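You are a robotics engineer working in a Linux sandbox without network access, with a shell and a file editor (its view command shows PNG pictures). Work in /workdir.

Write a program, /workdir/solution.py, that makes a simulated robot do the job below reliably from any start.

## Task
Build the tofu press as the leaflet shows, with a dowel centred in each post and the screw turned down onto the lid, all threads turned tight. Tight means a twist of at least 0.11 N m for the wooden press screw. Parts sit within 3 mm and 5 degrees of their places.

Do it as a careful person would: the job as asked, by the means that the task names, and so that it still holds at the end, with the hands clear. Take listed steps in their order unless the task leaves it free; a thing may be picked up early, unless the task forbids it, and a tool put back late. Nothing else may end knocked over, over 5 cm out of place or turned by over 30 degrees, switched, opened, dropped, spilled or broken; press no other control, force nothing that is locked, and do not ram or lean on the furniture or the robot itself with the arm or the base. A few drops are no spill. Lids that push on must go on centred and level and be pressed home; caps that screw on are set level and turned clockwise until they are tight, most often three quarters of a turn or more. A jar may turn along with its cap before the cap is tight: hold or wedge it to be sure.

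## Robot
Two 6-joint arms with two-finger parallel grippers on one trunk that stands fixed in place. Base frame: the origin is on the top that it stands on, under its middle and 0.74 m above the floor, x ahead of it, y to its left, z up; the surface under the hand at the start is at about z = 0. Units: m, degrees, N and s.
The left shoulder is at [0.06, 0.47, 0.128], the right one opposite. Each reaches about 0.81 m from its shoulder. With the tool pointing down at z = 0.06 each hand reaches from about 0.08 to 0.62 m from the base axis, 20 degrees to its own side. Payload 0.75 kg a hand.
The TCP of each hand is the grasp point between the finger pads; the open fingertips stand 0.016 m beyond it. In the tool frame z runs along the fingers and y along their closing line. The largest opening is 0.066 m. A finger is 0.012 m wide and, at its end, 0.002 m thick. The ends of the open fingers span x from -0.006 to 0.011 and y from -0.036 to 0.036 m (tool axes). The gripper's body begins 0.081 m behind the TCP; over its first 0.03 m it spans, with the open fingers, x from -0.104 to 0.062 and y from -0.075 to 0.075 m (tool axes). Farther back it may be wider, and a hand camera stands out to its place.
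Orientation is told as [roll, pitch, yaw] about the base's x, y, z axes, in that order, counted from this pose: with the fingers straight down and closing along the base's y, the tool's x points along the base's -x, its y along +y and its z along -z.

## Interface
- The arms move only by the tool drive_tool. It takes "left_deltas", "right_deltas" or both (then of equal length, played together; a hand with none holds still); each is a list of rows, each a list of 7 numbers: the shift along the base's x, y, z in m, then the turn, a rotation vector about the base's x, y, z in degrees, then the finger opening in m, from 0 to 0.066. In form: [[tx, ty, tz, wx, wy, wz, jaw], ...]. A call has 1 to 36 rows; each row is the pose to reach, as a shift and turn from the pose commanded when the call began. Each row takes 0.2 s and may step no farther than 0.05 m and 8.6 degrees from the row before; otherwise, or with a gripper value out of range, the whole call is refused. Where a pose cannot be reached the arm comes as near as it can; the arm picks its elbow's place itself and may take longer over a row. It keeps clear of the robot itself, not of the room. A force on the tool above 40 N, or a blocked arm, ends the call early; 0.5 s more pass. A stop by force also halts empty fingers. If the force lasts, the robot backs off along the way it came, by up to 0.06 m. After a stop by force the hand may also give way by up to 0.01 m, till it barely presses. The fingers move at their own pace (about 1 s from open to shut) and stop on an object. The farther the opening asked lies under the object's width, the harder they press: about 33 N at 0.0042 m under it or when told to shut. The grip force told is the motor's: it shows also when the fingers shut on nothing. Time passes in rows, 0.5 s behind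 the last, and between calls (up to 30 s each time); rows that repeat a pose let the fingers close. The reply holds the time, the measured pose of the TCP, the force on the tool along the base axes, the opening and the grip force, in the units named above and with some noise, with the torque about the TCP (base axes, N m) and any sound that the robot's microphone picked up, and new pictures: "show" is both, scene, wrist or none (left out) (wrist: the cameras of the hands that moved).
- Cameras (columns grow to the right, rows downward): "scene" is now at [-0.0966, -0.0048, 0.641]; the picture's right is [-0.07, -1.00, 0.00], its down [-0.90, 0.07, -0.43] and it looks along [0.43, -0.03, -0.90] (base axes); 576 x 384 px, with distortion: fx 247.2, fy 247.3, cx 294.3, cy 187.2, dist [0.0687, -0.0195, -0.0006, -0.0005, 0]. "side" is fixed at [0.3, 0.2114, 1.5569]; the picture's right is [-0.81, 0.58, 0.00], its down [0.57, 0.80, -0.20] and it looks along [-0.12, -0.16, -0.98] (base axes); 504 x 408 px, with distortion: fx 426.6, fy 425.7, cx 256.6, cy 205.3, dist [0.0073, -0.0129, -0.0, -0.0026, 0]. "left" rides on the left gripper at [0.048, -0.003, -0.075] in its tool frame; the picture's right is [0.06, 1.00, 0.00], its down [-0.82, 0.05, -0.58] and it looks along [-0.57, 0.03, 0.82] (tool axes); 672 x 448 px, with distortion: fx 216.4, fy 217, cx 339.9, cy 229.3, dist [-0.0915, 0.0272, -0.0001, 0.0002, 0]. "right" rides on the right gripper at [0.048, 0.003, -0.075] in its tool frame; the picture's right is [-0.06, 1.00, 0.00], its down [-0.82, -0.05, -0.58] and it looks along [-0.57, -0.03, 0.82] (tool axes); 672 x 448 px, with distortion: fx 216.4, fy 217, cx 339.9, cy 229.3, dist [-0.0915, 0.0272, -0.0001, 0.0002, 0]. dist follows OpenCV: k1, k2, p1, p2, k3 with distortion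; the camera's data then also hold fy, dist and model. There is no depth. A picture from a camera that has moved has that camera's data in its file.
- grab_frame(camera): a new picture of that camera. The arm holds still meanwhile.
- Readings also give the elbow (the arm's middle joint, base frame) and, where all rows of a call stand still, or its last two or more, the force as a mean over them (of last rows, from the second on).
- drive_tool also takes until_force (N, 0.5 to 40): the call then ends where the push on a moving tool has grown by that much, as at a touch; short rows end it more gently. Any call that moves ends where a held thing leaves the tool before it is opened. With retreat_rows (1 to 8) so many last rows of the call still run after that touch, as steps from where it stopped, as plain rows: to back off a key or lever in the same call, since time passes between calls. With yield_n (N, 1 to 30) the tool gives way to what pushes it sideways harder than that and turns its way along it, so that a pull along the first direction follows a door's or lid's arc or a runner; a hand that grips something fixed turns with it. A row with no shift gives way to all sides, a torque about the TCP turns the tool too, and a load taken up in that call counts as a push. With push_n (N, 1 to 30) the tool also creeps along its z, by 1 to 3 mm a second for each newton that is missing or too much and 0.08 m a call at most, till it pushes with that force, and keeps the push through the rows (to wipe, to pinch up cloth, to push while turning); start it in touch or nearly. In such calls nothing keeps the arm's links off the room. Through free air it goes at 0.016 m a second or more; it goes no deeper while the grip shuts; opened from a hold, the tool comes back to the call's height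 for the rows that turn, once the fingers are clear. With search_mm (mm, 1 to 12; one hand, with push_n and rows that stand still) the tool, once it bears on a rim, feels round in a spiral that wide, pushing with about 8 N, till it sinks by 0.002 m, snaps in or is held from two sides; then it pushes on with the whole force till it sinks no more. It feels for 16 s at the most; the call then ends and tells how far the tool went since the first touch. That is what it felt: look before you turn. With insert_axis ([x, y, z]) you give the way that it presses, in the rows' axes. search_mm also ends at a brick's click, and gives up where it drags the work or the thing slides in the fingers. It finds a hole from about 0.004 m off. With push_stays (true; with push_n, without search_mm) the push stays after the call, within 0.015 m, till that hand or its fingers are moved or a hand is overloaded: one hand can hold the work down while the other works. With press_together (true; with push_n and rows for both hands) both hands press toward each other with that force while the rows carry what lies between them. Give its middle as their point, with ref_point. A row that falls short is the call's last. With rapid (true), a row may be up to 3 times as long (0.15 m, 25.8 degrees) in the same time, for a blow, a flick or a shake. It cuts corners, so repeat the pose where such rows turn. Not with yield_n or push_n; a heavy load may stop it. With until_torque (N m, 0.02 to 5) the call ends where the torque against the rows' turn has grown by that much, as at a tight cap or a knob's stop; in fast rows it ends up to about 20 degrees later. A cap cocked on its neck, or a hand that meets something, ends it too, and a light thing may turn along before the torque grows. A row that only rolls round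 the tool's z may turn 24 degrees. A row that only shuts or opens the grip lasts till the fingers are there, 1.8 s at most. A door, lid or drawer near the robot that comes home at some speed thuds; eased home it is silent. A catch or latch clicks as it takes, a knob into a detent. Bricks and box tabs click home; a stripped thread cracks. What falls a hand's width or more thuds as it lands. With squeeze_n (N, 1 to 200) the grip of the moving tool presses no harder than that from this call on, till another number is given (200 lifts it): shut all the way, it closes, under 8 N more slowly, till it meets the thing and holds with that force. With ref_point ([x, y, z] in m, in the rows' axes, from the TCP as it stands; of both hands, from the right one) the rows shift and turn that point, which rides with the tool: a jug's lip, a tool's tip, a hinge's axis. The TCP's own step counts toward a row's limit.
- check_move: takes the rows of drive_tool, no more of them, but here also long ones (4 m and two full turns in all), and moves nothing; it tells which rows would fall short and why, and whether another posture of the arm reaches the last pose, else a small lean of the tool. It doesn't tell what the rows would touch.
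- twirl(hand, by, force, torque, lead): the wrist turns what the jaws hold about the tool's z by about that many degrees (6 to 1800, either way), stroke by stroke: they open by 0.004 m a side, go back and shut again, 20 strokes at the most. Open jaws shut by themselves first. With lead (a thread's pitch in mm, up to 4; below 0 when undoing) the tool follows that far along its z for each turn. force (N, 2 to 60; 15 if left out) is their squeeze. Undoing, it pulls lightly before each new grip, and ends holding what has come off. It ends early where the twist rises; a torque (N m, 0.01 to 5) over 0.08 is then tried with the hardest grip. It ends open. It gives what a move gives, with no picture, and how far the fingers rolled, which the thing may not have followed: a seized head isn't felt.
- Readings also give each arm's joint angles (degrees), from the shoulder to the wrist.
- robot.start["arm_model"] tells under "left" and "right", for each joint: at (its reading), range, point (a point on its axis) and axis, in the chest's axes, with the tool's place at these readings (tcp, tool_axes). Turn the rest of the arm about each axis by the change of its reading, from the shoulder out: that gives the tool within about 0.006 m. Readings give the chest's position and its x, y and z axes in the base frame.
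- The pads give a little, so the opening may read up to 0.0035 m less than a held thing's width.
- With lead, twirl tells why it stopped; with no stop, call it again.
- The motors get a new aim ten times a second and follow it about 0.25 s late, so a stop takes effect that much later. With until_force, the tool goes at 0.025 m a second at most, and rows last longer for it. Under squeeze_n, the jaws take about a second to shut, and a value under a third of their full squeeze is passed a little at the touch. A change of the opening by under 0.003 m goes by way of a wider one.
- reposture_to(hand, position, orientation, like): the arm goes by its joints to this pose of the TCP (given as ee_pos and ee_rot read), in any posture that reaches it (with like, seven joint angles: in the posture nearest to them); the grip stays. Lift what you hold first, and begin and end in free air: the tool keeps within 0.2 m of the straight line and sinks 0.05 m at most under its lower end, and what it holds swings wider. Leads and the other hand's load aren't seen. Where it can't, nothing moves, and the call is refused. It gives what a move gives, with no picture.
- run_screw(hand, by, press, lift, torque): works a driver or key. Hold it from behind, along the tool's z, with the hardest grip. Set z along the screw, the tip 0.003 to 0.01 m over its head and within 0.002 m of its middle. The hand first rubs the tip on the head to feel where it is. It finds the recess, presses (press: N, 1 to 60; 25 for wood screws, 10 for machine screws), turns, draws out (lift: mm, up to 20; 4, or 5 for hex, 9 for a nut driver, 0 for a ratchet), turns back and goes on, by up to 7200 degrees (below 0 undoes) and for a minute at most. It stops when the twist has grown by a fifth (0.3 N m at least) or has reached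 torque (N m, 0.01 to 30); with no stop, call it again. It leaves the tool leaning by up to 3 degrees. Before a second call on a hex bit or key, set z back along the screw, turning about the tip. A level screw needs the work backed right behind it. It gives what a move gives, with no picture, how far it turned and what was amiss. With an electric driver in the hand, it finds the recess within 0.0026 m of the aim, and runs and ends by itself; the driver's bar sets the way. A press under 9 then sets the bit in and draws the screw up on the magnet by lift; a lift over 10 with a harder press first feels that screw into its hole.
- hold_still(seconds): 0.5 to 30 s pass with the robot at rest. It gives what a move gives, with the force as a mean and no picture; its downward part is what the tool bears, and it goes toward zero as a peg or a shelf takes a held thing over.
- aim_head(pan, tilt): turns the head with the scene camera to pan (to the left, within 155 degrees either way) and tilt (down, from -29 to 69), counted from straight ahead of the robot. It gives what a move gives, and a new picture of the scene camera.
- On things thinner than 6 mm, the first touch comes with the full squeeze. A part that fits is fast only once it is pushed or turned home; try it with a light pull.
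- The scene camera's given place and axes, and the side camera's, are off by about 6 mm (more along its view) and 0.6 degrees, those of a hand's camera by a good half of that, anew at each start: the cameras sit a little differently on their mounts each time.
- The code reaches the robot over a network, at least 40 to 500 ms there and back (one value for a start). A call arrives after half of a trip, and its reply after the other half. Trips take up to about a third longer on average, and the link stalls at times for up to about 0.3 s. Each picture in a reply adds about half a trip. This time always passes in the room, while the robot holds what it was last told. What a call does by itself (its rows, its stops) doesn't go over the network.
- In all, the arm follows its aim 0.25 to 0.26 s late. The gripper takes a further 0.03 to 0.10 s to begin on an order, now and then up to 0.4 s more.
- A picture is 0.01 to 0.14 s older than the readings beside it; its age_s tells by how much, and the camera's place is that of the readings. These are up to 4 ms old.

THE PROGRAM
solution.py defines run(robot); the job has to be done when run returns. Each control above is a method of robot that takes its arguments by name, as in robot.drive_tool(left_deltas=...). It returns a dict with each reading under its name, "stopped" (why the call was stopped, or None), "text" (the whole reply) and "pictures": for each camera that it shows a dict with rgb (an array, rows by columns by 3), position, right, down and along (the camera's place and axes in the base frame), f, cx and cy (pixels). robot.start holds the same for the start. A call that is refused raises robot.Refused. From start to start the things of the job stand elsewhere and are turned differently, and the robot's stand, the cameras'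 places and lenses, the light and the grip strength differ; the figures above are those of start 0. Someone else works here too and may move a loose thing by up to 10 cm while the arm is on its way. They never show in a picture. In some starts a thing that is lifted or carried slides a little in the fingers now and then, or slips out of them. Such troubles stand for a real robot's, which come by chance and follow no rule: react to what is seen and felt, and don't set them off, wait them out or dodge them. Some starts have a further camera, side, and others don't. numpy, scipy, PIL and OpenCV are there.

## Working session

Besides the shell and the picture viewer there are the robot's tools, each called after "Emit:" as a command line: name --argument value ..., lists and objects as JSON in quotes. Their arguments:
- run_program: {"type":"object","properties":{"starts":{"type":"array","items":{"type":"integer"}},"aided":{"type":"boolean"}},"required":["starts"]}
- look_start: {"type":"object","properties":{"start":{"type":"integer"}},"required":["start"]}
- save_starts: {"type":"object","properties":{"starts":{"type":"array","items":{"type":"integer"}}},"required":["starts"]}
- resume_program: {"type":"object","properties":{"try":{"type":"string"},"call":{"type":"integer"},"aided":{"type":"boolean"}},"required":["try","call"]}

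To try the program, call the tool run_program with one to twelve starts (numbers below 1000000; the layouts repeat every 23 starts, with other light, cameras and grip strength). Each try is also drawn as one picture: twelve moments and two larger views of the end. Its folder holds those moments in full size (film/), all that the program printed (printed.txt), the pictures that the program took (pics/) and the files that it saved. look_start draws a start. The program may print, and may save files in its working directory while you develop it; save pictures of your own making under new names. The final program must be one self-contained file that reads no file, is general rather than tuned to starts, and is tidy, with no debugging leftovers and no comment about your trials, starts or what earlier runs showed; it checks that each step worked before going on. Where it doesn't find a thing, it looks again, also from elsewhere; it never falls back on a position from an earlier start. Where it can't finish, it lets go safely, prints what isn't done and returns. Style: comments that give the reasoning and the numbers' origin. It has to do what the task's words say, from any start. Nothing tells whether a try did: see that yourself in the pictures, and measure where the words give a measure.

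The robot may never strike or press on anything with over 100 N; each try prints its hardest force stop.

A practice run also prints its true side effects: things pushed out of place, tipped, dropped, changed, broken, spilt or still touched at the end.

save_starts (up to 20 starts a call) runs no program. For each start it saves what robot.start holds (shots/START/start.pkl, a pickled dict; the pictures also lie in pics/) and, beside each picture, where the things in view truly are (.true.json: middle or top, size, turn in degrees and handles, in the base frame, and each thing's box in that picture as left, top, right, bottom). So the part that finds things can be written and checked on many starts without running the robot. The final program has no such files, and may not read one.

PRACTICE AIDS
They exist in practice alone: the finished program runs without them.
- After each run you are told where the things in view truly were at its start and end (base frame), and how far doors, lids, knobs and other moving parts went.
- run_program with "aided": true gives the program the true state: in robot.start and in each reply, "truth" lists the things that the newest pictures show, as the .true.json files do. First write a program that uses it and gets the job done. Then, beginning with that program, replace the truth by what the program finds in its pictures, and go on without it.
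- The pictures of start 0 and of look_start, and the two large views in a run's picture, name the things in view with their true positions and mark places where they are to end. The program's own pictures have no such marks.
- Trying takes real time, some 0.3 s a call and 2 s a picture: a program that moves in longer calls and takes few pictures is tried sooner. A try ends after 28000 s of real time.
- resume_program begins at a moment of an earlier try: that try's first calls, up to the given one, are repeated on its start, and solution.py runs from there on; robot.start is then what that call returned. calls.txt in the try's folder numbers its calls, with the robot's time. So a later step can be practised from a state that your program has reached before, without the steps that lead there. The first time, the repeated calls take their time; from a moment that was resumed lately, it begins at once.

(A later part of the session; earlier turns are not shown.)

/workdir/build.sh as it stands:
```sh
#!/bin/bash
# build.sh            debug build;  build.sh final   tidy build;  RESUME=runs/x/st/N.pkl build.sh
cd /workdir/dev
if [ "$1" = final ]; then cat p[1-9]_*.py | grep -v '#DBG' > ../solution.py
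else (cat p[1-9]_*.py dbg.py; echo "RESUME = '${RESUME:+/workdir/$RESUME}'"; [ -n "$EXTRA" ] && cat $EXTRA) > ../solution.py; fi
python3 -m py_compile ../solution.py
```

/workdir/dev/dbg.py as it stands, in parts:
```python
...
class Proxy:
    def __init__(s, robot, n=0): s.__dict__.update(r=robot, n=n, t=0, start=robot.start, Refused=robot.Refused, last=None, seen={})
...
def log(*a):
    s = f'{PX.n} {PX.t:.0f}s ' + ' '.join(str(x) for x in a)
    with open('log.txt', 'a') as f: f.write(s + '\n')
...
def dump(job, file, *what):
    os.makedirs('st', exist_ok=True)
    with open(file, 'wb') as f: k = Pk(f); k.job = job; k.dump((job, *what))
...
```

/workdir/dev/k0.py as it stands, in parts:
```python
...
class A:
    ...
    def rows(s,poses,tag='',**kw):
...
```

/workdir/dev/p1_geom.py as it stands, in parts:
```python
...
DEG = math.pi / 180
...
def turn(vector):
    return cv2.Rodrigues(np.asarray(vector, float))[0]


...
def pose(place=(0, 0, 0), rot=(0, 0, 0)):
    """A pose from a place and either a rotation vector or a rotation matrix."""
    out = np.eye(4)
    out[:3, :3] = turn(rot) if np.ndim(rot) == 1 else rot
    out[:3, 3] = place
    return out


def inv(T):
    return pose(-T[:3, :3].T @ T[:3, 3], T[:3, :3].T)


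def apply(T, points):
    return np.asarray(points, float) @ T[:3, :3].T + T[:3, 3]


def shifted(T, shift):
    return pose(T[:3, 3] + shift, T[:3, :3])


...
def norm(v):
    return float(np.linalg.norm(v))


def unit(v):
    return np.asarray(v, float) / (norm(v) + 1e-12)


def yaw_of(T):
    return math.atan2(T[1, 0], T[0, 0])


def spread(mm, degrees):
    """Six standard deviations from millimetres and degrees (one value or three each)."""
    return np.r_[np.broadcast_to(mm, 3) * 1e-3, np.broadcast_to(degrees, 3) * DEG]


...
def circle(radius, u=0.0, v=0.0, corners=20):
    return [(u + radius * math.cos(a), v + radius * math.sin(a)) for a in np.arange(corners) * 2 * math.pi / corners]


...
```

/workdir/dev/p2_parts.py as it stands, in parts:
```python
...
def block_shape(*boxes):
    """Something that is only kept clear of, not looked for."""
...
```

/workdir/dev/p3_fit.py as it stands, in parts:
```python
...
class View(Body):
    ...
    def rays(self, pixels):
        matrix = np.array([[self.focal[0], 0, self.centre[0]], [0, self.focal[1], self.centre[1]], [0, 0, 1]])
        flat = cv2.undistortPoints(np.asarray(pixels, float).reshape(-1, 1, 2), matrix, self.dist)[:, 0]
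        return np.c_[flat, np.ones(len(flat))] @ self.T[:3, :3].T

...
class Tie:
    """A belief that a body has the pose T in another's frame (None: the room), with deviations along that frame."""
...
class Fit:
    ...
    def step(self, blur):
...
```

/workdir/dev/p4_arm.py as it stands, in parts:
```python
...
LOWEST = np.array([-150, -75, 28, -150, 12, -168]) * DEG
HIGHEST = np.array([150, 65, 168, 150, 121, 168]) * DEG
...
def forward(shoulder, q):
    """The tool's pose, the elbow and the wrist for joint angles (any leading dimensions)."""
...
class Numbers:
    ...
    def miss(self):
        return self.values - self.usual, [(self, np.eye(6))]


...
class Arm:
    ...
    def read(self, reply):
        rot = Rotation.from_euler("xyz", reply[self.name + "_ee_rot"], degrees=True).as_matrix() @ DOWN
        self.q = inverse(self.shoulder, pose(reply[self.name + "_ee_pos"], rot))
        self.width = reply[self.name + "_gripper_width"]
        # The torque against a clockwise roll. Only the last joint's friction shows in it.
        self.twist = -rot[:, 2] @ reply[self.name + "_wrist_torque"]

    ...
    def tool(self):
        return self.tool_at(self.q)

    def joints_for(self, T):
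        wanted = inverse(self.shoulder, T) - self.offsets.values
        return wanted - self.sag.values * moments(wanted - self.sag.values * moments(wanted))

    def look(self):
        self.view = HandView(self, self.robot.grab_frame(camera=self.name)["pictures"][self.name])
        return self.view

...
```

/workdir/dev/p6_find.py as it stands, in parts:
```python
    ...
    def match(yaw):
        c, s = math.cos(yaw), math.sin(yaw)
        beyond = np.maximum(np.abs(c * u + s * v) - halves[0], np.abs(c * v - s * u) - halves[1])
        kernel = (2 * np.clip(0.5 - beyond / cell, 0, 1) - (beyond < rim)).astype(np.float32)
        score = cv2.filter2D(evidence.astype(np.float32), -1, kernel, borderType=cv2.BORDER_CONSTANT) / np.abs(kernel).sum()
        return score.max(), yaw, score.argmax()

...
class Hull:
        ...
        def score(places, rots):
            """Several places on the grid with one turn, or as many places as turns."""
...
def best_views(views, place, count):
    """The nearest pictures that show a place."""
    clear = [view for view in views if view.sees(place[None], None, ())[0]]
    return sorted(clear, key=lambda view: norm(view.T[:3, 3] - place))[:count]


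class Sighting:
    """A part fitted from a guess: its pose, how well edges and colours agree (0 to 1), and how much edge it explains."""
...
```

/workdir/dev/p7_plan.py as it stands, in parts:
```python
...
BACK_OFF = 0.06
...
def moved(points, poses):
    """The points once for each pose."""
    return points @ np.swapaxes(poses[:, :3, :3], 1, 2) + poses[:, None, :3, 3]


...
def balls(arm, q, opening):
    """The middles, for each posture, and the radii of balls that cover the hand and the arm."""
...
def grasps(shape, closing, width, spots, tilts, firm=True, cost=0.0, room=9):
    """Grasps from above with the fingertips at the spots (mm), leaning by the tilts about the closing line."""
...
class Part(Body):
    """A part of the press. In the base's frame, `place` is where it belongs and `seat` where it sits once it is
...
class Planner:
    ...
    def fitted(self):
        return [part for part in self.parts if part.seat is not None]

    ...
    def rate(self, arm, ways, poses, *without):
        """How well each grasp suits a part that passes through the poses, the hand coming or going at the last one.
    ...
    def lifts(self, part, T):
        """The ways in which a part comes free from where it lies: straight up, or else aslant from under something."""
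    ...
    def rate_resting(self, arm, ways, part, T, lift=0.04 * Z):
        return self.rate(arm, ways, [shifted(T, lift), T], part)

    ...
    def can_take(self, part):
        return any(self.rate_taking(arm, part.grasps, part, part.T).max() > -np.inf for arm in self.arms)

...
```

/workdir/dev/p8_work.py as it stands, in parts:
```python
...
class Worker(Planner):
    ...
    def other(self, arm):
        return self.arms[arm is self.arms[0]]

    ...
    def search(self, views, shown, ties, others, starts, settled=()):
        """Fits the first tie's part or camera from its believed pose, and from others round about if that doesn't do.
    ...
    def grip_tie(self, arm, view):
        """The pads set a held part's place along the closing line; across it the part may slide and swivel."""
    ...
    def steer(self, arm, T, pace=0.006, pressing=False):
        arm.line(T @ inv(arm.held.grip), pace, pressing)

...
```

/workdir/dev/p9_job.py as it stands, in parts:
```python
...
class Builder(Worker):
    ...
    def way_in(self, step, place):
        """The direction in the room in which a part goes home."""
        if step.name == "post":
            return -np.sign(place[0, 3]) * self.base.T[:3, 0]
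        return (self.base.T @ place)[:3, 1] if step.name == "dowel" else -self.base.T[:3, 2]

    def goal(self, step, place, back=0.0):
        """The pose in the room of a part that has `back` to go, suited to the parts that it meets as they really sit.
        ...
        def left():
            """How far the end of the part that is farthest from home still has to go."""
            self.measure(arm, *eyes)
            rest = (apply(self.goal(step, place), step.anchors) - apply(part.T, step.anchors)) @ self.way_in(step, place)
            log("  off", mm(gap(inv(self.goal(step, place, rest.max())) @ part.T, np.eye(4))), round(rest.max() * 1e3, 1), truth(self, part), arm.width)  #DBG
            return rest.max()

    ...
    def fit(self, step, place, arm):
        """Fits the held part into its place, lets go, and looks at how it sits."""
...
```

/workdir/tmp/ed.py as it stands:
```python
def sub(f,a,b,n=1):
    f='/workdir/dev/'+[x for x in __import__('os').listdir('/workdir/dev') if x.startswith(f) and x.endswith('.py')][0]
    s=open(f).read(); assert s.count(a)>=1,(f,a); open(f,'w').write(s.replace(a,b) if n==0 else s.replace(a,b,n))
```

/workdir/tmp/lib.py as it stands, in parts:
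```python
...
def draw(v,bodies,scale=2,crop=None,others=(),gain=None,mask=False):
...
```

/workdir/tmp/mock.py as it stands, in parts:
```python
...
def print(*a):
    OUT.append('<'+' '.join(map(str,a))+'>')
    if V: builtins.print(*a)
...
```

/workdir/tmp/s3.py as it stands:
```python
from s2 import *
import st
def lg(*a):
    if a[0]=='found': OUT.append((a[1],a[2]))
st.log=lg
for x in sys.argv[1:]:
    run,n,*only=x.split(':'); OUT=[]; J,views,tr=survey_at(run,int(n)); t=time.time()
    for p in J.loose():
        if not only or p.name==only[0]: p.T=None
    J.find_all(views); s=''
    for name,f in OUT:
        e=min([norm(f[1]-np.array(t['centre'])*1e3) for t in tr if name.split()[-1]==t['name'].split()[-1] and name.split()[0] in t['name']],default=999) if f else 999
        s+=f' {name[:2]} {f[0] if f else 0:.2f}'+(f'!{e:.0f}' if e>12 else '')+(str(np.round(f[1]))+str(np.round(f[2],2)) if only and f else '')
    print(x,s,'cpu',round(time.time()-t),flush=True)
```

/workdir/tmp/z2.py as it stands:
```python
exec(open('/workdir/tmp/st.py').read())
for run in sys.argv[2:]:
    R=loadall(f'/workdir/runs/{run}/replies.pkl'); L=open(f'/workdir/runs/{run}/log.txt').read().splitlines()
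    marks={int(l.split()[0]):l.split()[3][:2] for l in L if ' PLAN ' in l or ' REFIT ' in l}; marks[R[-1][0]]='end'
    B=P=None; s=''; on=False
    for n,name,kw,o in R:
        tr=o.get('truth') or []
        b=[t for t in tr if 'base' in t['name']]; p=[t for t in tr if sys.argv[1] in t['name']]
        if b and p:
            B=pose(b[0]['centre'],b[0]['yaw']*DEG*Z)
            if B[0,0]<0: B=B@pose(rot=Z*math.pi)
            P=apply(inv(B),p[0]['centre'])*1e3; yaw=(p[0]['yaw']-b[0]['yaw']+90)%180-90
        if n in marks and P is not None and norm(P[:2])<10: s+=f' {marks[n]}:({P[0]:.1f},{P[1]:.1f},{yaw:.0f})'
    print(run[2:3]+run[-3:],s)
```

```bash
cd /workdir; cp -r dev dev_bak_029; grep -n -E '\.rim|\.rays|\.doubt|covariance|slack|find_mount' dev/dbg.py dev/p*.py | cut -c1-140; cd tmp; cat > e1.py <<'E'
from ed import sub
sub('p3_','''    def rays(self, pixels):
        matrix = np.array([[self.focal[0], 0, self.centre[0]], [0, self.focal[1], self.centre[1]], [0, 0, 1]])
        flat = cv2.undistortPoints(np.asarray(pixels, float).reshape(-1, 1, 2), matrix, self.dist)[:, 0]
        return np.c_[flat, np.ones(len(flat))] @ self.T[:3, :3].T

''','')
sub('p3_','''

    def doubt(self, body, parent=None):
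        """The covariance of a body's pose in another's frame."""
        slope = np.zeros((6, len(self.covariance)))
        for each, part in Tie(body, parent, np.eye(4), np.ones(6)).miss()[1]:
            if each in self.slot:
                slope[:, self.slot[each]] = part
        return slope @ self.covariance @ slope.T
''','\n')
sub('p3_','''        self.covariance = np.linalg.inv(normal)
        change = self.covariance @ pull
''','''        change = np.linalg.solve(normal, pull)
''')
sub('p3_','''        rim = a * b < 0
        index = np.flatnonzero(np.where(shape.smooth, rim, np.maximum(a, b) > 0.03))
''','''        # An edge shows where one of its faces does; a round part's only where just one of them does.
        index = np.flatnonzero(np.where(shape.smooth, a * b < 0, np.maximum(a, b) > 0.03))
''')
sub('p3_','''        self.index, self.pixels, self.rim = index, pixels, rim[index]
        self.normals = along[:, ::-1] * [1, -1]
''','''        self.index, self.pixels, self.normals = index, pixels, along[:, ::-1] * [1, -1]
''')
sub('p5_','''    def __init__(self, view, slack=1.0):
        self.body, self.weight = view, np.diag(1 / (slack * spread(1.2, 0.22)) ** 2)
''','''    def __init__(self, view):
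        self.body, self.weight = view, np.diag(1 / spread(1.2, 0.22) ** 2)
''')
sub('p5_','''"""Where the camera sits on its hand, from the fingers' edges in its pictures. Returns how well they fit."""''','''"""Finds where the camera sits on its hand, from the fingers' edges in its pictures."""''')
sub('p5_','''        arm.mount = inv(best[1])
    return best[0]
''','''        arm.mount = inv(best[1])
''')
sub('p8_','''        view, before = arm.look(), part.T
        tie = Tie(part, None, part.T, spread((5, 5, 2), (1.5, 1.5, 4)))
''','''        before = part.T  #DBG
        view, tie = arm.look(), Tie(part, None, part.T, spread((5, 5, 2), (1.5, 1.5, 4)))
''')
sub('p8_','''        quality = self.search([view], [part], [self.grip_tie(arm, view)], [], 16)
        log("grip", part.name, round(quality, 2),''','''        self.search([view], [part], [self.grip_tie(arm, view)], [], 16)
        log("grip", part.name, round(self.best, 2),''')
sub('p8_','''        self.starts = k  #DBG''','''        self.starts, self.best = k, best[0]  #DBG''')
sub('p8_','''            quality = self.search([own], held, grips, press, 16)
            log("  fit held", round(quality, 2),''','''            self.search([own], held, grips, press, 16)
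            log("  fit held", round(self.best, 2),''')
sub('p1_','''import copy
import itertools''','''"""Builds the tofu press in the leaflet's order: long sides, short sides, lid, posts, beam, dowels, screw.

The parts have about a millimetre of play, while the arms are some millimetres and degrees from where they are read.
So everything goes by the hands' cameras. The parts' shapes are fitted to the edges in their pictures: first in a survey
of the table, which also calibrates the arms, then before each grasp, and again and again while a part goes in, with
the free hand's camera watching from the side. Each part is looked at once it is let go, and fitted anew if it is off.
After any trouble the hands are emptied, the table is surveyed again, and the work goes on from what is seen.

Lengths are in m and angles in rad, unless a comment says otherwise.
"""

import copy
import itertools''')
E
python3 e1.py; cd ..; grep -n '.\{121,\}' dev/p[1-9]_*.py | grep -v '#DBG' | sed 's/^dev\///; s/_[a-z]*.py//'
```

```text
dev/p3_fit.py:97:        self.index, self.pixels, self.rim = index, pixels, rim[index]
dev/p3_fit.py:194:        self.covariance = np.linalg.inv(normal)
dev/p3_fit.py:195:        change = self.covariance @ pull
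dev/p3_fit.py:222:        """The covariance of a body's pose in another's frame."""
dev/p3_fit.py:223:        slope = np.zeros((6, len(self.covariance)))
dev/p3_fit.py:227:        return slope @ self.covariance @ slope.T
dev/p5_see.py:32:    def __init__(self, view, slack=1.0):
dev/p5_see.py:33:        self.body, self.weight = view, np.diag(1 / (slack * spread(1.2, 0.22)) ** 2)
dev/p5_see.py:43:def find_mount(arm, views):
dev/p7_plan.py:231:        slack = np.where(np.abs(q - q[:, :1]).max((1, 2)) < 70 * DEG, leeway(q).min(1), -1)
dev/p7_plan.py:234:            index = np.flatnonzero((slack > 1 * DEG) & [way.opening == opening for way in ways])
dev/p7_plan.py:237:                merit = np.sqrt(np.minimum(slack[index] / (20 * DEG), 1)) + np.sqrt(np.clip(room / 0.015, 0, 1))
dev/p8_work.py:31:    """The covariance of a pose whose deviations are given for a point that lies this far from its origin."""
dev/p8_work.py:87:            find_mount(arm, own[1::3] or own)
p1:161:                 for spot in itertools.product(*(np.linspace(-1, 1, 2 + int(h / 0.008)) for h in np.minimum(half, 0.15)))
p2:102:    knob = [corner * (20.7 + 1.3 * math.cos(k * math.pi / 4)) for k, corner in enumerate(np.array(circle(1, corners=48)))]
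p2:117:    s.lines = [(a, b, unit([-0.87, 0, 0.5]), unit([0.87, 0, -0.5]), False) for a, b in zip(corners, np.roll(corners, 1, 0))]
p2:149:    return block_shape(((-400, 900), (610, 700), (0, 900)), ((-150, 25), (-25, 25), (0, 900)), ((-50, 50), (-50, 50), (0, 70)),
p2:156:FINGER = dict(tip=(8.48, 0.3, 15.54), back=(-1.53, 0.05, 14.67), root=(-25.06, 6.61, -50.88), strut=(6.82, 3.91, -24.91),
p2:159:FINGER_EDGES = ("tip", "back"), ("back", "root"), ("strut", "knee"), ("knee", "heel"), ("foot", "sole"), ("tip", "flank")
p4:153:            start, poses = forward(self.shoulder, self.command)[0], forward(self.shoulder, np.array(rows[first:first + 22]))[0]
p4:221:            count = np.maximum(np.linalg.norm(steps[:, :3], axis=1) / 0.034, np.linalg.norm(steps[:, 3:], axis=1) / (6 * DEG))
p5:30:    """Ties a hand's camera to where its arm's model puts it. What the model leaves out is about 1 mm and 0.2 degrees."""
p6:69:        score = cv2.filter2D(evidence.astype(np.float32), -1, kernel, borderType=cv2.BORDER_CONSTANT) / np.abs(kernel).sum()
p6:210:    shown = np.concatenate([view.at(materials(view), view.project(points[view.sees(points, None, others)])[0]) for view in views])
p6:222:    """A part fitted from a guess: its pose, how well edges and colours agree (0 to 1), and how much edge it explains."""
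p7:14:# as these balls. The cylinder's middle from the shoulder, its radius and its top were sounded with check_move, as were the balls.
p7:41:    links = [wrist + f * (elbow - wrist) for f in np.linspace(0, 1, 7)] + [arm.shoulder + f * upper for f in (1, 0.8, 0.6)]
p7:42:    return np.concatenate([moved(own[:, :3], T), np.stack(links, 1)], 1), np.r_[own[:, 3], [0.036] * 6, 0.048, 0.04, 0.04, 0.04]
p7:122:    # The screw is turned by the wrist's last joint, so the two share their axis. Over the press the arm then has little reach left.
p7:125:    # A dowel's cradles stand 18 to 27 mm from its middle, so it is taken between them; its ends serve once it is in a post.
p7:127:    kinds = {"long side": (long, 2, grasps(long, Y, 10, low, leans[:5]) + grasps(long, X, 14.3, long_tabs, around, False, room=2.2)),
p7:128:             "short side": (short, 2, grasps(short, Y, 10, low, leans[:5]) + grasps(short, Y, 10, corners, leans, False, room=6)
p7:131:                     + grasps(lid, X, 39.4, [(0, 0, 22)], around, False) + grasps(lid, Y, 34.6, [(0, 0, 22)], around, False)),
p7:136:             "beam": (beam, 1, grasps(beam, Y, 44, [(0, 0, -9)], leans) + grasps(beam, Y, 44, [(0, 0, -5)], leans, cost=0.5, room=4)),
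p7:143:    return Part("base", base, grasps(base, Y, 34.3, strip, leans[:5], room=3.5) + grasps(base, Y, 10, rims, leans[:5])), parts
p7:178:        least = np.minimum.reduce([distance(middles, radii, solids), (middles[..., 2] - radii).min(1) + 0.003, off_foot(arm, q, opening)])
p7:199:            return all((self.clearance(arm, q[k::4], arm.jaw, load=load) >= wanted[k::4]).all() for k in range(min(4, len(q))))
p7:209:            corners = arm.q + fractions[:, None] * (goal - arm.q) + self.chance.normal(size=(len(fractions), 6)) * k / 22 * DEG
p7:213:            above = [arm.joints_for(shifted(T, self.chance.uniform(0.02, 0.16) * unit(Z - T[:3, 2] * self.chance.uniform())))
p7:216:            corners = np.clip(above[:1] * first + list(corners) * (middle or not (first or last)) + above[1:] * last, LOWEST, HIGHEST)
p7:217:            ways.append((np.abs(np.diff(np.vstack([arm.q, corners, goal]), axis=0))[:, :5].sum(), list(corners) + [goal]))
p7:245:        for lift in [0.04 * Z] + [0.05 * turn(a * Z) @ unit([1, 0, rise]) for rise in (2, 0.7) for a in np.arange(8) * math.pi / 4]:
p7:257:        return np.max([self.rate_resting(arm, ways, part, T, lift) for lift in self.lifts(part, T)], 0) - [way.cost for way in ways]
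p7:265:            if other is not part and other.T is not None and norm((other.T - part.T)[:3, 3]) < 0.3 and self.can_take(other):
p7:290:        """Poses in which the part would rest clear of everything, on the table or wholly on a board, in random order."""
p7:329:                        then = max((there[other] + self.rate_resting(other, firm, part, T)).max() for other in self.arms)
p7:334:                        plans.append((rating.max(), part, arm, part.grasps[index[rating.argmax()]], [shifted(T, 0.04 * Z), T]))
p7:345:        sites = sorted(itertools.product(np.arange(0.23, 0.3, 0.005), np.arange(-0.06, 0.08, 0.005), np.arange(-20, 21, 4) * DEG),
p7:362:            steps = np.vstack([np.linspace(a, b, 2 + int(n / 0.01))[1:] for a, b, n in zip(corners, corners[1:], lengths)])
p7:363:            ways.append((sum(lengths), np.array([pose([x, y, 0.02], yaw * Z) for x, y, yaw in np.vstack([start, steps])])))
p7:389:                best = max(best, (10 * count / len(poses) + start + end - way.cost, arm, way, poses[:count]), key=lambda plan: plan[0])
p8:64:                mirror, jitters = np.array([1, arm.side, 1]), self.chance.uniform(-0.02, 0.02, (5 * (self.surveys > 0), 3))
p8:65:                tools = [gaze(arm, eye * mirror + jitter, (*spot, 0.03) * mirror, heading * arm.side * DEG) for jitter in [*jitters, 0]]
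p8:137:                sighting = Sighting(best_views(views, part.T[:3, 3], 6), part.shape, part.T, others, spread(3, 2), (4, 2))
p8:235:        base, parts, held = self.base, [part for part in self.fitted() if part not in unsure], [arm.held] * bool(arm.held)
p8:268:        ties = [Tie(base, None, level, spread((3, 3, 2), (0.6, 0.6, 1)))] + [Tie(view, None, view.T, spread(4, 1)) for view in views[1:]]
p8:300:        watcher, T, press = self.other(arm), poses[-1], [self.base] + [each for each in self.fitted() if each is not part]
p8:330:        doubts = [np.trace(np.linalg.solve(0.3 * own + joined(*knowledge(view, watcher.tool_at(each))), moment)) for each in q]
p8:421:        for back, way in itertools.product((BACK_OFF, BACK_OFF / 2), (-arm.tool[:3, 2], Z)) if arm.tool[2, 3] < 0.27 else ():
p9:86:        return [place @ pose(rot=by * DEG * Z) for place in step.places for by in range(0, 360, 60 if step.name == "screw" else 180)
p9:112:            rest = (apply(self.goal(step, place), step.anchors) - apply(part.T, step.anchors)) @ self.way_in(step, place)
p9:136:            stops = [back for back in step.mouth - np.array([0.006, 0.016, 0.034]) if short + 0.003 < back < rest - 0.003]
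p9:185:                self.steer(arm, self.goal(step, place, rest - 0.003) @ pose(rot=yaw_of(inv(self.base.T @ place) @ part.T) * Z))
p9:249:        ratings = [self.rate(arm, ways, [home, part.T], part) + self.rate(arm, ways, [home], part) - [way.cost for way in ways]
p9:261:        """Sets a part down where it is out of the way, and from where it can go into a press that stands at the site."""
p9:280:        return [part for part in self.loose() if part.T is not None and distance(carried(part.shape, part.T[None]), 0.0, [zone])[0] < 0]
p9:434:        undone = [f"a {part.name} isn't in its place" for part in self.parts if part.seat is None or self.misfit(part) > 1.7]
```

```bash
cd /workdir/tmp; cat > e1.py <<'E'
from ed import sub
sub('p2_','''    knob = [corner * (20.7 + 1.3 * math.cos(k * math.pi / 4)) for k, corner in enumerate(np.array(circle(1, corners=48)))]
''','''    # The knob has six lobes.
    knob = [np.array(corner) * (20.7 + 1.3 * math.cos(k * math.pi / 4)) for k, corner in enumerate(circle(1, corners=48))]
''')
sub('p2_','''FINGER_EDGES = ("tip", "back"), ("back", "root"), ("strut", "knee"), ("knee", "heel"), ("foot", "sole"), ("tip", "flank")''','''FINGER_EDGES = (("tip", "back"), ("back", "root"), ("strut", "knee"),
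                ("knee", "heel"), ("foot", "sole"), ("tip", "flank"))''')
sub('p2_','''    return block_shape(((-400, 900), (610, 700), (0, 900)), ((-150, 25), (-25, 25), (0, 900)), ((-50, 50), (-50, 50), (0, 70)),''','''    return block_shape(((-400, 900), (610, 700), (0, 900)),
                       ((-150, 25), (-25, 25), (0, 900)), ((-50, 50), (-50, 50), (0, 70)),''')
sub('p2_','''FINGER = dict(tip=(8.48, 0.3, 15.54), back=(-1.53, 0.05, 14.67), root=(-25.06, 6.61, -50.88), strut=(6.82, 3.91, -24.91),
              knee=(10.54, 6.06, -44.21), heel=(18.31, 6.98, -52.25), foot=(14.9, 7.48, -56.32),
              sole=''','''FINGER = dict(tip=(8.48, 0.3, 15.54), back=(-1.53, 0.05, 14.67), root=(-25.06, 6.61, -50.88),
              strut=(6.82, 3.91, -24.91), knee=(10.54, 6.06, -44.21), heel=(18.31, 6.98, -52.25),
              foot=(14.9, 7.48, -56.32), sole=''')
sub('p4_','''            start, poses = forward(self.shoulder, self.command)[0], forward(self.shoulder, np.array(rows[first:first + 22]))[0]
''','''            start = forward(self.shoulder, self.command)[0]
            poses = forward(self.shoulder, np.array(rows[first:first + 22]))[0]
''')
sub('p5_','''"""Ties a hand's camera to where its arm's model puts it. What the model leaves out is about 1 mm and 0.2 degrees."""''','''"""Ties a hand's camera to where its arm's model puts it. The model leaves out about 1 mm and 0.2 degrees."""''')
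sub('p6_','''        score = cv2.filter2D(evidence.astype(np.float32), -1, kernel, borderType=cv2.BORDER_CONSTANT) / np.abs(kernel).sum()
        return score.max(), yaw''','''        score = cv2.filter2D(evidence.astype(np.float32), -1, kernel, borderType=cv2.BORDER_CONSTANT)
        return score.max() / np.abs(kernel).sum(), yaw''')
sub('p6_','''"""A part fitted from a guess: its pose, how well edges and colours agree (0 to 1), and how much edge it explains."""''','''"""A part fitted from a guess: its pose, how well edges and colours agree (0 to 1), how much edge it explains."""''')
sub('p7_','''# as these balls. The cylinder's middle from the shoulder, its radius and its top were sounded with check_move, as were the balls.''','''# as these balls. Their sizes, and the cylinder's middle from the shoulder, radius and top, are what check_move tells.''')
sub('p7_','''    links = [wrist + f * (elbow - wrist) for f in np.linspace(0, 1, 7)] + [arm.shoulder + f * upper for f in (1, 0.8, 0.6)]
    return np.concatenate([moved(own[:, :3], T), np.stack(links, 1)], 1), np.r_[own[:, 3], [0.036] * 6, 0.048, 0.04, 0.04, 0.04]
''','''    links = [wrist + f * (elbow - wrist) for f in np.linspace(0, 1, 7)]
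    links += [arm.shoulder + f * upper for f in (1, 0.8, 0.6)]
    radii = np.r_[own[:, 3], [0.036] * 6, 0.048, [0.04] * 3]
    return np.concatenate([moved(own[:, :3], T), np.stack(links, 1)], 1), radii
''')
sub('p7_','''    # The screw is turned by the wrist's last joint, so the two share their axis. Over the press the arm then has little reach left.
''','''    # The wrist's last joint turns the screw, so the two share their axis. The arm then has little reach to back off.
''')
sub('p7_','''    # A dowel's cradles stand 18 to 27 mm from its middle, so it is taken between them; its ends serve once it is in a post.
''','''    # A dowel is taken between its cradles, which stand 18 to 27 mm from its middle, and by an end once it is in a post.
''')
sub('p7_','''    kinds = {"long side": (long, 2, grasps(long, Y, 10, low, leans[:5]) + grasps(long, X, 14.3, long_tabs, around, False, room=2.2)),
             "short side": (short, 2, grasps(short, Y, 10, low, leans[:5]) + grasps(short, Y, 10, corners, leans, False, room=6)
''','''    kinds = {"long side": (long, 2, grasps(long, Y, 10, low, leans[:5])
                           + grasps(long, X, 14.3, long_tabs, around, False, room=2.2)),
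             "short side": (short, 2, grasps(short, Y, 10, low, leans[:5])
                            + grasps(short, Y, 10, corners, leans, False, room=6)
''')
sub('p7_','''around, False) + grasps(lid, Y, 34.6, [(0, 0, 22)], around, False)),''','''around, False)
                     + grasps(lid, Y, 34.6, [(0, 0, 22)], around, False)),''')
sub('p7_','''leans) + grasps(beam, Y, 44, [(0, 0, -5)], leans, cost=0.5, room=4)),''','''leans)
                      + grasps(beam, Y, 44, [(0, 0, -5)], leans, cost=0.5, room=4)),''')
sub('p7_','''    return Part("base", base, grasps(base, Y, 34.3, strip, leans[:5], room=3.5) + grasps(base, Y, 10, rims, leans[:5])), parts
''','''    handles = grasps(base, Y, 34.3, strip, leans[:5], room=3.5) + grasps(base, Y, 10, rims, leans[:5])
    return Part("base", base, handles), parts
''')
sub('p7_','''            corners = arm.q + fractions[:, None] * (goal - arm.q) + self.chance.normal(size=(len(fractions), 6)) * k / 22 * DEG
''','''            corners = arm.q + fractions[:, None] * (goal - arm.q)
            corners += self.chance.normal(size=corners.shape) * k / 22 * DEG
''')
sub('p7_','''            above = [arm.joints_for(shifted(T, self.chance.uniform(0.02, 0.16) * unit(Z - T[:3, 2] * self.chance.uniform())))
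''','''            draw = self.chance.uniform
            above = [arm.joints_for(shifted(T, draw(0.02, 0.16) * unit(Z - T[:3, 2] * draw())))
''')
sub('p7_','''            corners = np.clip(above[:1] * first + list(corners) * (middle or not (first or last)) + above[1:] * last, LOWEST, HIGHEST)
            ways.append((np.abs(np.diff(np.vstack([arm.q, corners, goal]), axis=0))[:, :5].sum(), list(corners) + [goal]))
''','''            corners = above[:1] * first + list(corners) * (middle or not (first or last)) + above[1:] * last
            corners = [*np.clip(corners, LOWEST, HIGHEST), goal]
            ways.append((np.abs(np.diff([arm.q, *corners], axis=0))[:, :5].sum(), corners))
''')
sub('p7_','''        for lift in [0.04 * Z] + [0.05 * turn(a * Z) @ unit([1, 0, rise]) for rise in (2, 0.7) for a in np.arange(8) * math.pi / 4]:
''','''        slants = [turn(a * Z) @ unit([1, 0, rise]) for rise in (2, 0.7) for a in np.arange(8) * math.pi / 4]
        for lift in [0.04 * Z] + [0.05 * slant for slant in slants]:
''')
sub('p7_','''        return np.max([self.rate_resting(arm, ways, part, T, lift) for lift in self.lifts(part, T)], 0) - [way.cost for way in ways]
''','''        ratings = [self.rate_resting(arm, ways, part, T, lift) for lift in self.lifts(part, T)]
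        return np.max(ratings, 0) - [way.cost for way in ways]
''')
sub('p7_','''            if other is not part and other.T is not None and norm((other.T - part.T)[:3, 3]) < 0.3 and self.can_take(other):
''','''            near = other is not part and other.T is not None and norm((other.T - part.T)[:3, 3]) < 0.3
            if near and self.can_take(other):
''')
sub('p7_','''"""Poses in which the part would rest clear of everything, on the table or wholly on a board, in random order."""''','''"""Random poses in which the part would rest clear of everything, on the table or wholly on a board."""''')
sub('p7_','''                        plans.append((rating.max(), part, arm, part.grasps[index[rating.argmax()]], [shifted(T, 0.04 * Z), T]))
''','''                        grasp = part.grasps[index[rating.argmax()]]
                        plans.append((rating.max(), part, arm, grasp, [shifted(T, 0.04 * Z), T]))
''')
sub('p7_','''        sites = sorted(itertools.product(np.arange(0.23, 0.3, 0.005), np.arange(-0.06, 0.08, 0.005), np.arange(-20, 21, 4) * DEG),
                       key=lambda site: norm(np.subtract(site, (0.25, -0.005, 0)) * (1, 1, 0.08)))
        for x, y, yaw in sites:
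''','''        sites = itertools.product(np.arange(0.23, 0.3, 0.005), np.arange(-0.06, 0.08, 0.005),
                                  np.arange(-20, 21, 4) * DEG)
        for x, y, yaw in sorted(sites, key=lambda site: norm(np.subtract(site, (0.25, -0.005, 0)) * (1, 1, 0.08))):
''')
sub('p7_','''            steps = np.vstack([np.linspace(a, b, 2 + int(n / 0.01))[1:] for a, b, n in zip(corners, corners[1:], lengths)])
            ways.append((sum(lengths), np.array([pose([x, y, 0.02], yaw * Z) for x, y, yaw in np.vstack([start, steps])])))
''','''            legs = [np.linspace(a, b, 2 + int(n / 0.01))[1:] for a, b, n in zip(corners, corners[1:], lengths)]
            steps = np.vstack([start, *legs])
            ways.append((sum(lengths), np.array([pose([x, y, 0.02], yaw * Z) for x, y, yaw in steps])))
''')
sub('p7_','''                best = max(best, (10 * count / len(poses) + start + end - way.cost, arm, way, poses[:count]), key=lambda plan: plan[0])
''','''                merit = 10 * count / len(poses) + start + end - way.cost
                best = max(best, (merit, arm, way, poses[:count]), key=lambda plan: plan[0])
''')
sub('p8_','''                mirror, jitters = np.array([1, arm.side, 1]), self.chance.uniform(-0.02, 0.02, (5 * (self.surveys > 0), 3))
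''','''                jitters = self.chance.uniform(-0.02, 0.02, (5 * (self.surveys > 0), 3))
                mirror = np.array([1, arm.side, 1])
''')
sub('p8_','''                sighting = Sighting(best_views(views, part.T[:3, 3], 6), part.shape, part.T, others, spread(3, 2), (4, 2))
''','''                near = best_views(views, part.T[:3, 3], 6)
                sighting = Sighting(near, part.shape, part.T, others, spread(3, 2), (4, 2))
''')
sub('p8_','''        base, parts, held = self.base, [part for part in self.fitted() if part not in unsure], [arm.held] * bool(arm.held)
        press, views = [base] + parts, [arm.look()]
''','''        base, parts = self.base, [part for part in self.fitted() if part not in unsure]
        press, held, views = [base] + parts, [arm.held] * bool(arm.held), [arm.look()]
''')
sub('p8_','''(0.6, 0.6, 1)))] + [Tie(view, None, view.T, spread(4, 1)) for view in views[1:]]
''','''(0.6, 0.6, 1)))]
        ties += [Tie(view, None, view.T, spread(4, 1)) for view in views[1:]]
''')
sub('p8_','''        watcher, T, press = self.other(arm), poses[-1], [self.base] + [each for each in self.fitted() if each is not part]
        tools = []
''','''        press = [self.base] + [each for each in self.fitted() if each is not part]
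        watcher, T, tools = self.other(arm), poses[-1], []
''')
sub('p8_','''        for back, way in itertools.product((BACK_OFF, BACK_OFF / 2), (-arm.tool[:3, 2], Z)) if arm.tool[2, 3] < 0.27 else ():
''','''        ways = (-arm.tool[:3, 2], Z) if arm.tool[2, 3] < 0.27 else ()
        for back, way in itertools.product((BACK_OFF, BACK_OFF / 2), ways):
''')
sub('p9_','''        return [place @ pose(rot=by * DEG * Z) for place in step.places for by in range(0, 360, 60 if step.name == "screw" else 180)
''','''        turns = range(0, 360, 60 if step.name == "screw" else 180)
        return [place @ pose(rot=by * DEG * Z) for place in step.places for by in turns
''')
sub('p9_','''            rest = (apply(self.goal(step, place), step.anchors) - apply(part.T, step.anchors)) @ self.way_in(step, place)
''','''            apart = apply(self.goal(step, place), step.anchors) - apply(part.T, step.anchors)
            rest = apart @ self.way_in(step, place)
''')
sub('p9_','''            stops = [back for back in step.mouth - np.array([0.006, 0.016, 0.034]) if short + 0.003 < back < rest - 0.003]
''','''            stops = [step.mouth - depth for depth in (0.006, 0.016, 0.034)]
            stops = [back for back in stops if short + 0.003 < back < rest - 0.003]
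''')
sub('p9_','''                self.steer(arm, self.goal(step, place, rest - 0.003) @ pose(rot=yaw_of(inv(self.base.T @ place) @ part.T) * Z))
''','''                turned = yaw_of(inv(self.base.T @ place) @ part.T)
                self.steer(arm, self.goal(step, place, rest - 0.003) @ pose(rot=turned * Z))
''')
sub('p9_','''        ratings = [self.rate(arm, ways, [home, part.T], part) + self.rate(arm, ways, [home], part) - [way.cost for way in ways]
                   for arm in self.arms]
''','''        ratings = [self.rate(arm, ways, [home, part.T], part) + self.rate(arm, ways, [home], part)
                   - [way.cost for way in ways] for arm in self.arms]
''')
sub('p9_','''"""Sets a part down where it is out of the way, and from where it can go into a press that stands at the site."""''','''"""Sets a part down out of the way, where it can be taken from to go into a press that stands at the site."""''')
E
python3 e1.py; cat > wrap.py <<'E'
import glob,ast,re
for f in glob.glob('/workdir/dev/p[1-9]_*.py'):
    src=open(f).read(); out=[]
    for l in src.split('\n'):
        if len(l)>120 and '#DBG' not in l:
            st=[]; c=[]; q=None
            for i,ch in enumerate(l):
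                if ch=='"': q=not q
                if q: continue
                if ch in '([{': st.append(i)
                elif ch in ')]}': st and st.pop()
                elif ch==' ' and st and i<=120 and st[-1]+len(l)-i<=120:
                    kw=re.match(r' (for|if|and) ',l[i:])
                    if kw or l[i-1]==',' and not re.search(r'for [\w, ]+$',l[:i]): c.append((len(st),-(kw is not None and kw[1]!='and'),-i,st[-1]))
            if c:
                _,_,i,o=min(c); l=l[:-i]+'\n'+' '*(o+1)+l[-i+1:]; print(l)
            else: print('??',l)
        out.append(l)
    new='\n'.join(out); assert ast.dump(ast.parse(new))==ast.dump(ast.parse(src)); open(f,'w').write(new)
E
python3 wrap.py; cd ..; ./build.sh final; python3 tmp/lint.py
```

```text
        least = np.minimum.reduce([distance(middles, radii, solids), (middles[..., 2] - radii).min(1) + 0.003,
                                   off_foot(arm, q, opening)])
            return all((self.clearance(arm, q[k::4], arm.jaw, load=load) >= wanted[k::4]).all()
                       for k in range(min(4, len(q))))
                        then = max((there[other] + self.rate_resting(other, firm, part, T)).max()
                                   for other in self.arms)
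            count = np.maximum(np.linalg.norm(steps[:, :3], axis=1) / 0.034,
                               np.linalg.norm(steps[:, 3:], axis=1) / (6 * DEG))
        return [part for part in self.loose()
                if part.T is not None and distance(carried(part.shape, part.T[None]), 0.0, [zone])[0] < 0]
        undone = [f"a {part.name} isn't in its place" for part in self.parts
                  if part.seat is None or self.misfit(part) > 1.7]
    shown = np.concatenate([view.at(materials(view), view.project(points[view.sees(points, None, others)])[0])
                            for view in views])
                 for spot in itertools.product(*(np.linspace(-1, 1, 2 + int(h / 0.008))
                                                 for h in np.minimum(half, 0.15)))
    knob = [np.array(corner) * (20.7 + 1.3 * math.cos(k * math.pi / 4))
            for k, corner in enumerate(circle(1, corners=48))]
    s.lines = [(a, b, unit([-0.87, 0, 0.5]), unit([0.87, 0, -0.5]), False)
               for a, b in zip(corners, np.roll(corners, 1, 0))]
                tools = [gaze(arm, eye * mirror + jitter, (*spot, 0.03) * mirror, heading * arm.side * DEG)
                         for jitter in [*jitters, 0]]
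        doubts = [np.trace(np.linalg.solve(0.3 * own + joined(*knowledge(view, watcher.tool_at(each))), moment))
                  for each in q]
attrs never read set()
undefined set()
2502 lines; long: 0 120
```

```bash
cd /workdir; ./build.sh; cd tmp; (timeout 550 python3 mock.py 5 9:1 14:2 22 > m_a.txt 2>&1 &) ; timeout 550 python3 mock.py 0:1 2:2 18:3 10 > m_b.txt 2>&1; /usr/bin/time -v timeout 200 python3 s3.py 029_start52:46 2>&1 | grep -E 'Maximum res|029_' ; cat m_a.txt m_b.txt | cut -c1-420; free -m
```

```text
5:0 via-poR via-beR drag loL4.9 loL4.7 shL4.8 shL4.7 liL4.7 poR4.8 poR4.3 beR4.6 doR3.8 re-do1 doR3.5 re-do1 scR4.5 OK []  823s cpu 42
9:1 drag loL4.9 loL4.7 shL4.8 shL4.6 liL4.6 poR4.8 via-poR DROP-po[-1, 0, 0]  <while clearing up: the post isn't in the hand> via-poR poR4.3 beR4.4 doR3.8 re-do1 doR3.5 re-do1 scR4.5 DROP-sc[0, 1, 0]  <while clearing up: the screw isn't in the hand> via-scL scR4.5 OK []  1101s cpu 54
14:2 via-liL via-poR via-beR drag loL4.9 loL4.7 shL4.8 shL4.6 liL4.9 DROP-li[-1, 0, 0]  <while clearing up: the lid isn't in the hand> via-liL liL4.8 poR4.8 poR4.3 beR4.7 doR3.8 re-do1 doR3.5 re-do1 scR4.5 OK []  1019s cpu 50
0:1 drag loL4.9 loL4.8 shL4.8 DROP-sh[0, 0, 1]  <while clearing up: the short side isn't in the hand> shL5.0 DROP-sh[0, -1, 0]  <while clearing up: the short side isn't in the hand> shL4.6 via-shL DROP-sh[0, -1, 0]  <while clearing up: the short side isn't in the hand> via-shL shL4.7 liL4.9 poR4.8 poR4.2 DROP-po[0, 1, 0]  <while clearing up: the post isn't in the hand> via-poR DROP-po[1, 0, 0]  <while clearing up: th
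2:2 via-beR via-liL drag loL4.9 loL4.7 shL4.8 shL4.6 liL4.9 poR4.8 DROP-po[0, 1, 0]  <while clearing up: the post isn't in the hand> poL4.7 poR4.3 beR4.6 DROP-be[0, 1, 0]  <while clearing up: the beam isn't in the hand> <trouble: the beam can't be taken where it lies> <trouble: the beam can't be taken where it lies> <trouble: the beam can't be taken where it lies> <trouble: the beam can't be taken where it lies> <tro
18:3 via-scR drag loL5.0 loL4.7 shL4.8 shL4.6 liL4.7 poR4.8 DROP-po[0, 1, 0]  <while clearing up: the post isn't in the hand> poR4.7 poR4.0 beR4.8 doR3.8 re-do1 doR3.5 re-do1 scR4.5 OK [] foot 11 908s cpu 28
10:0 drag loL4.9 loL4.7 shL4.7 via-shL shL4.8 liL4.9 poR4.8 poR4.3 beR4.7 doR3.7 re-do1 doR3.5 re-do1 scR4.5 OK []  762s cpu 23
               total        used        free      shared  buff/cache   available
Mem:            3987         440        3262          13         539        3546
Swap:              0           0           0
```

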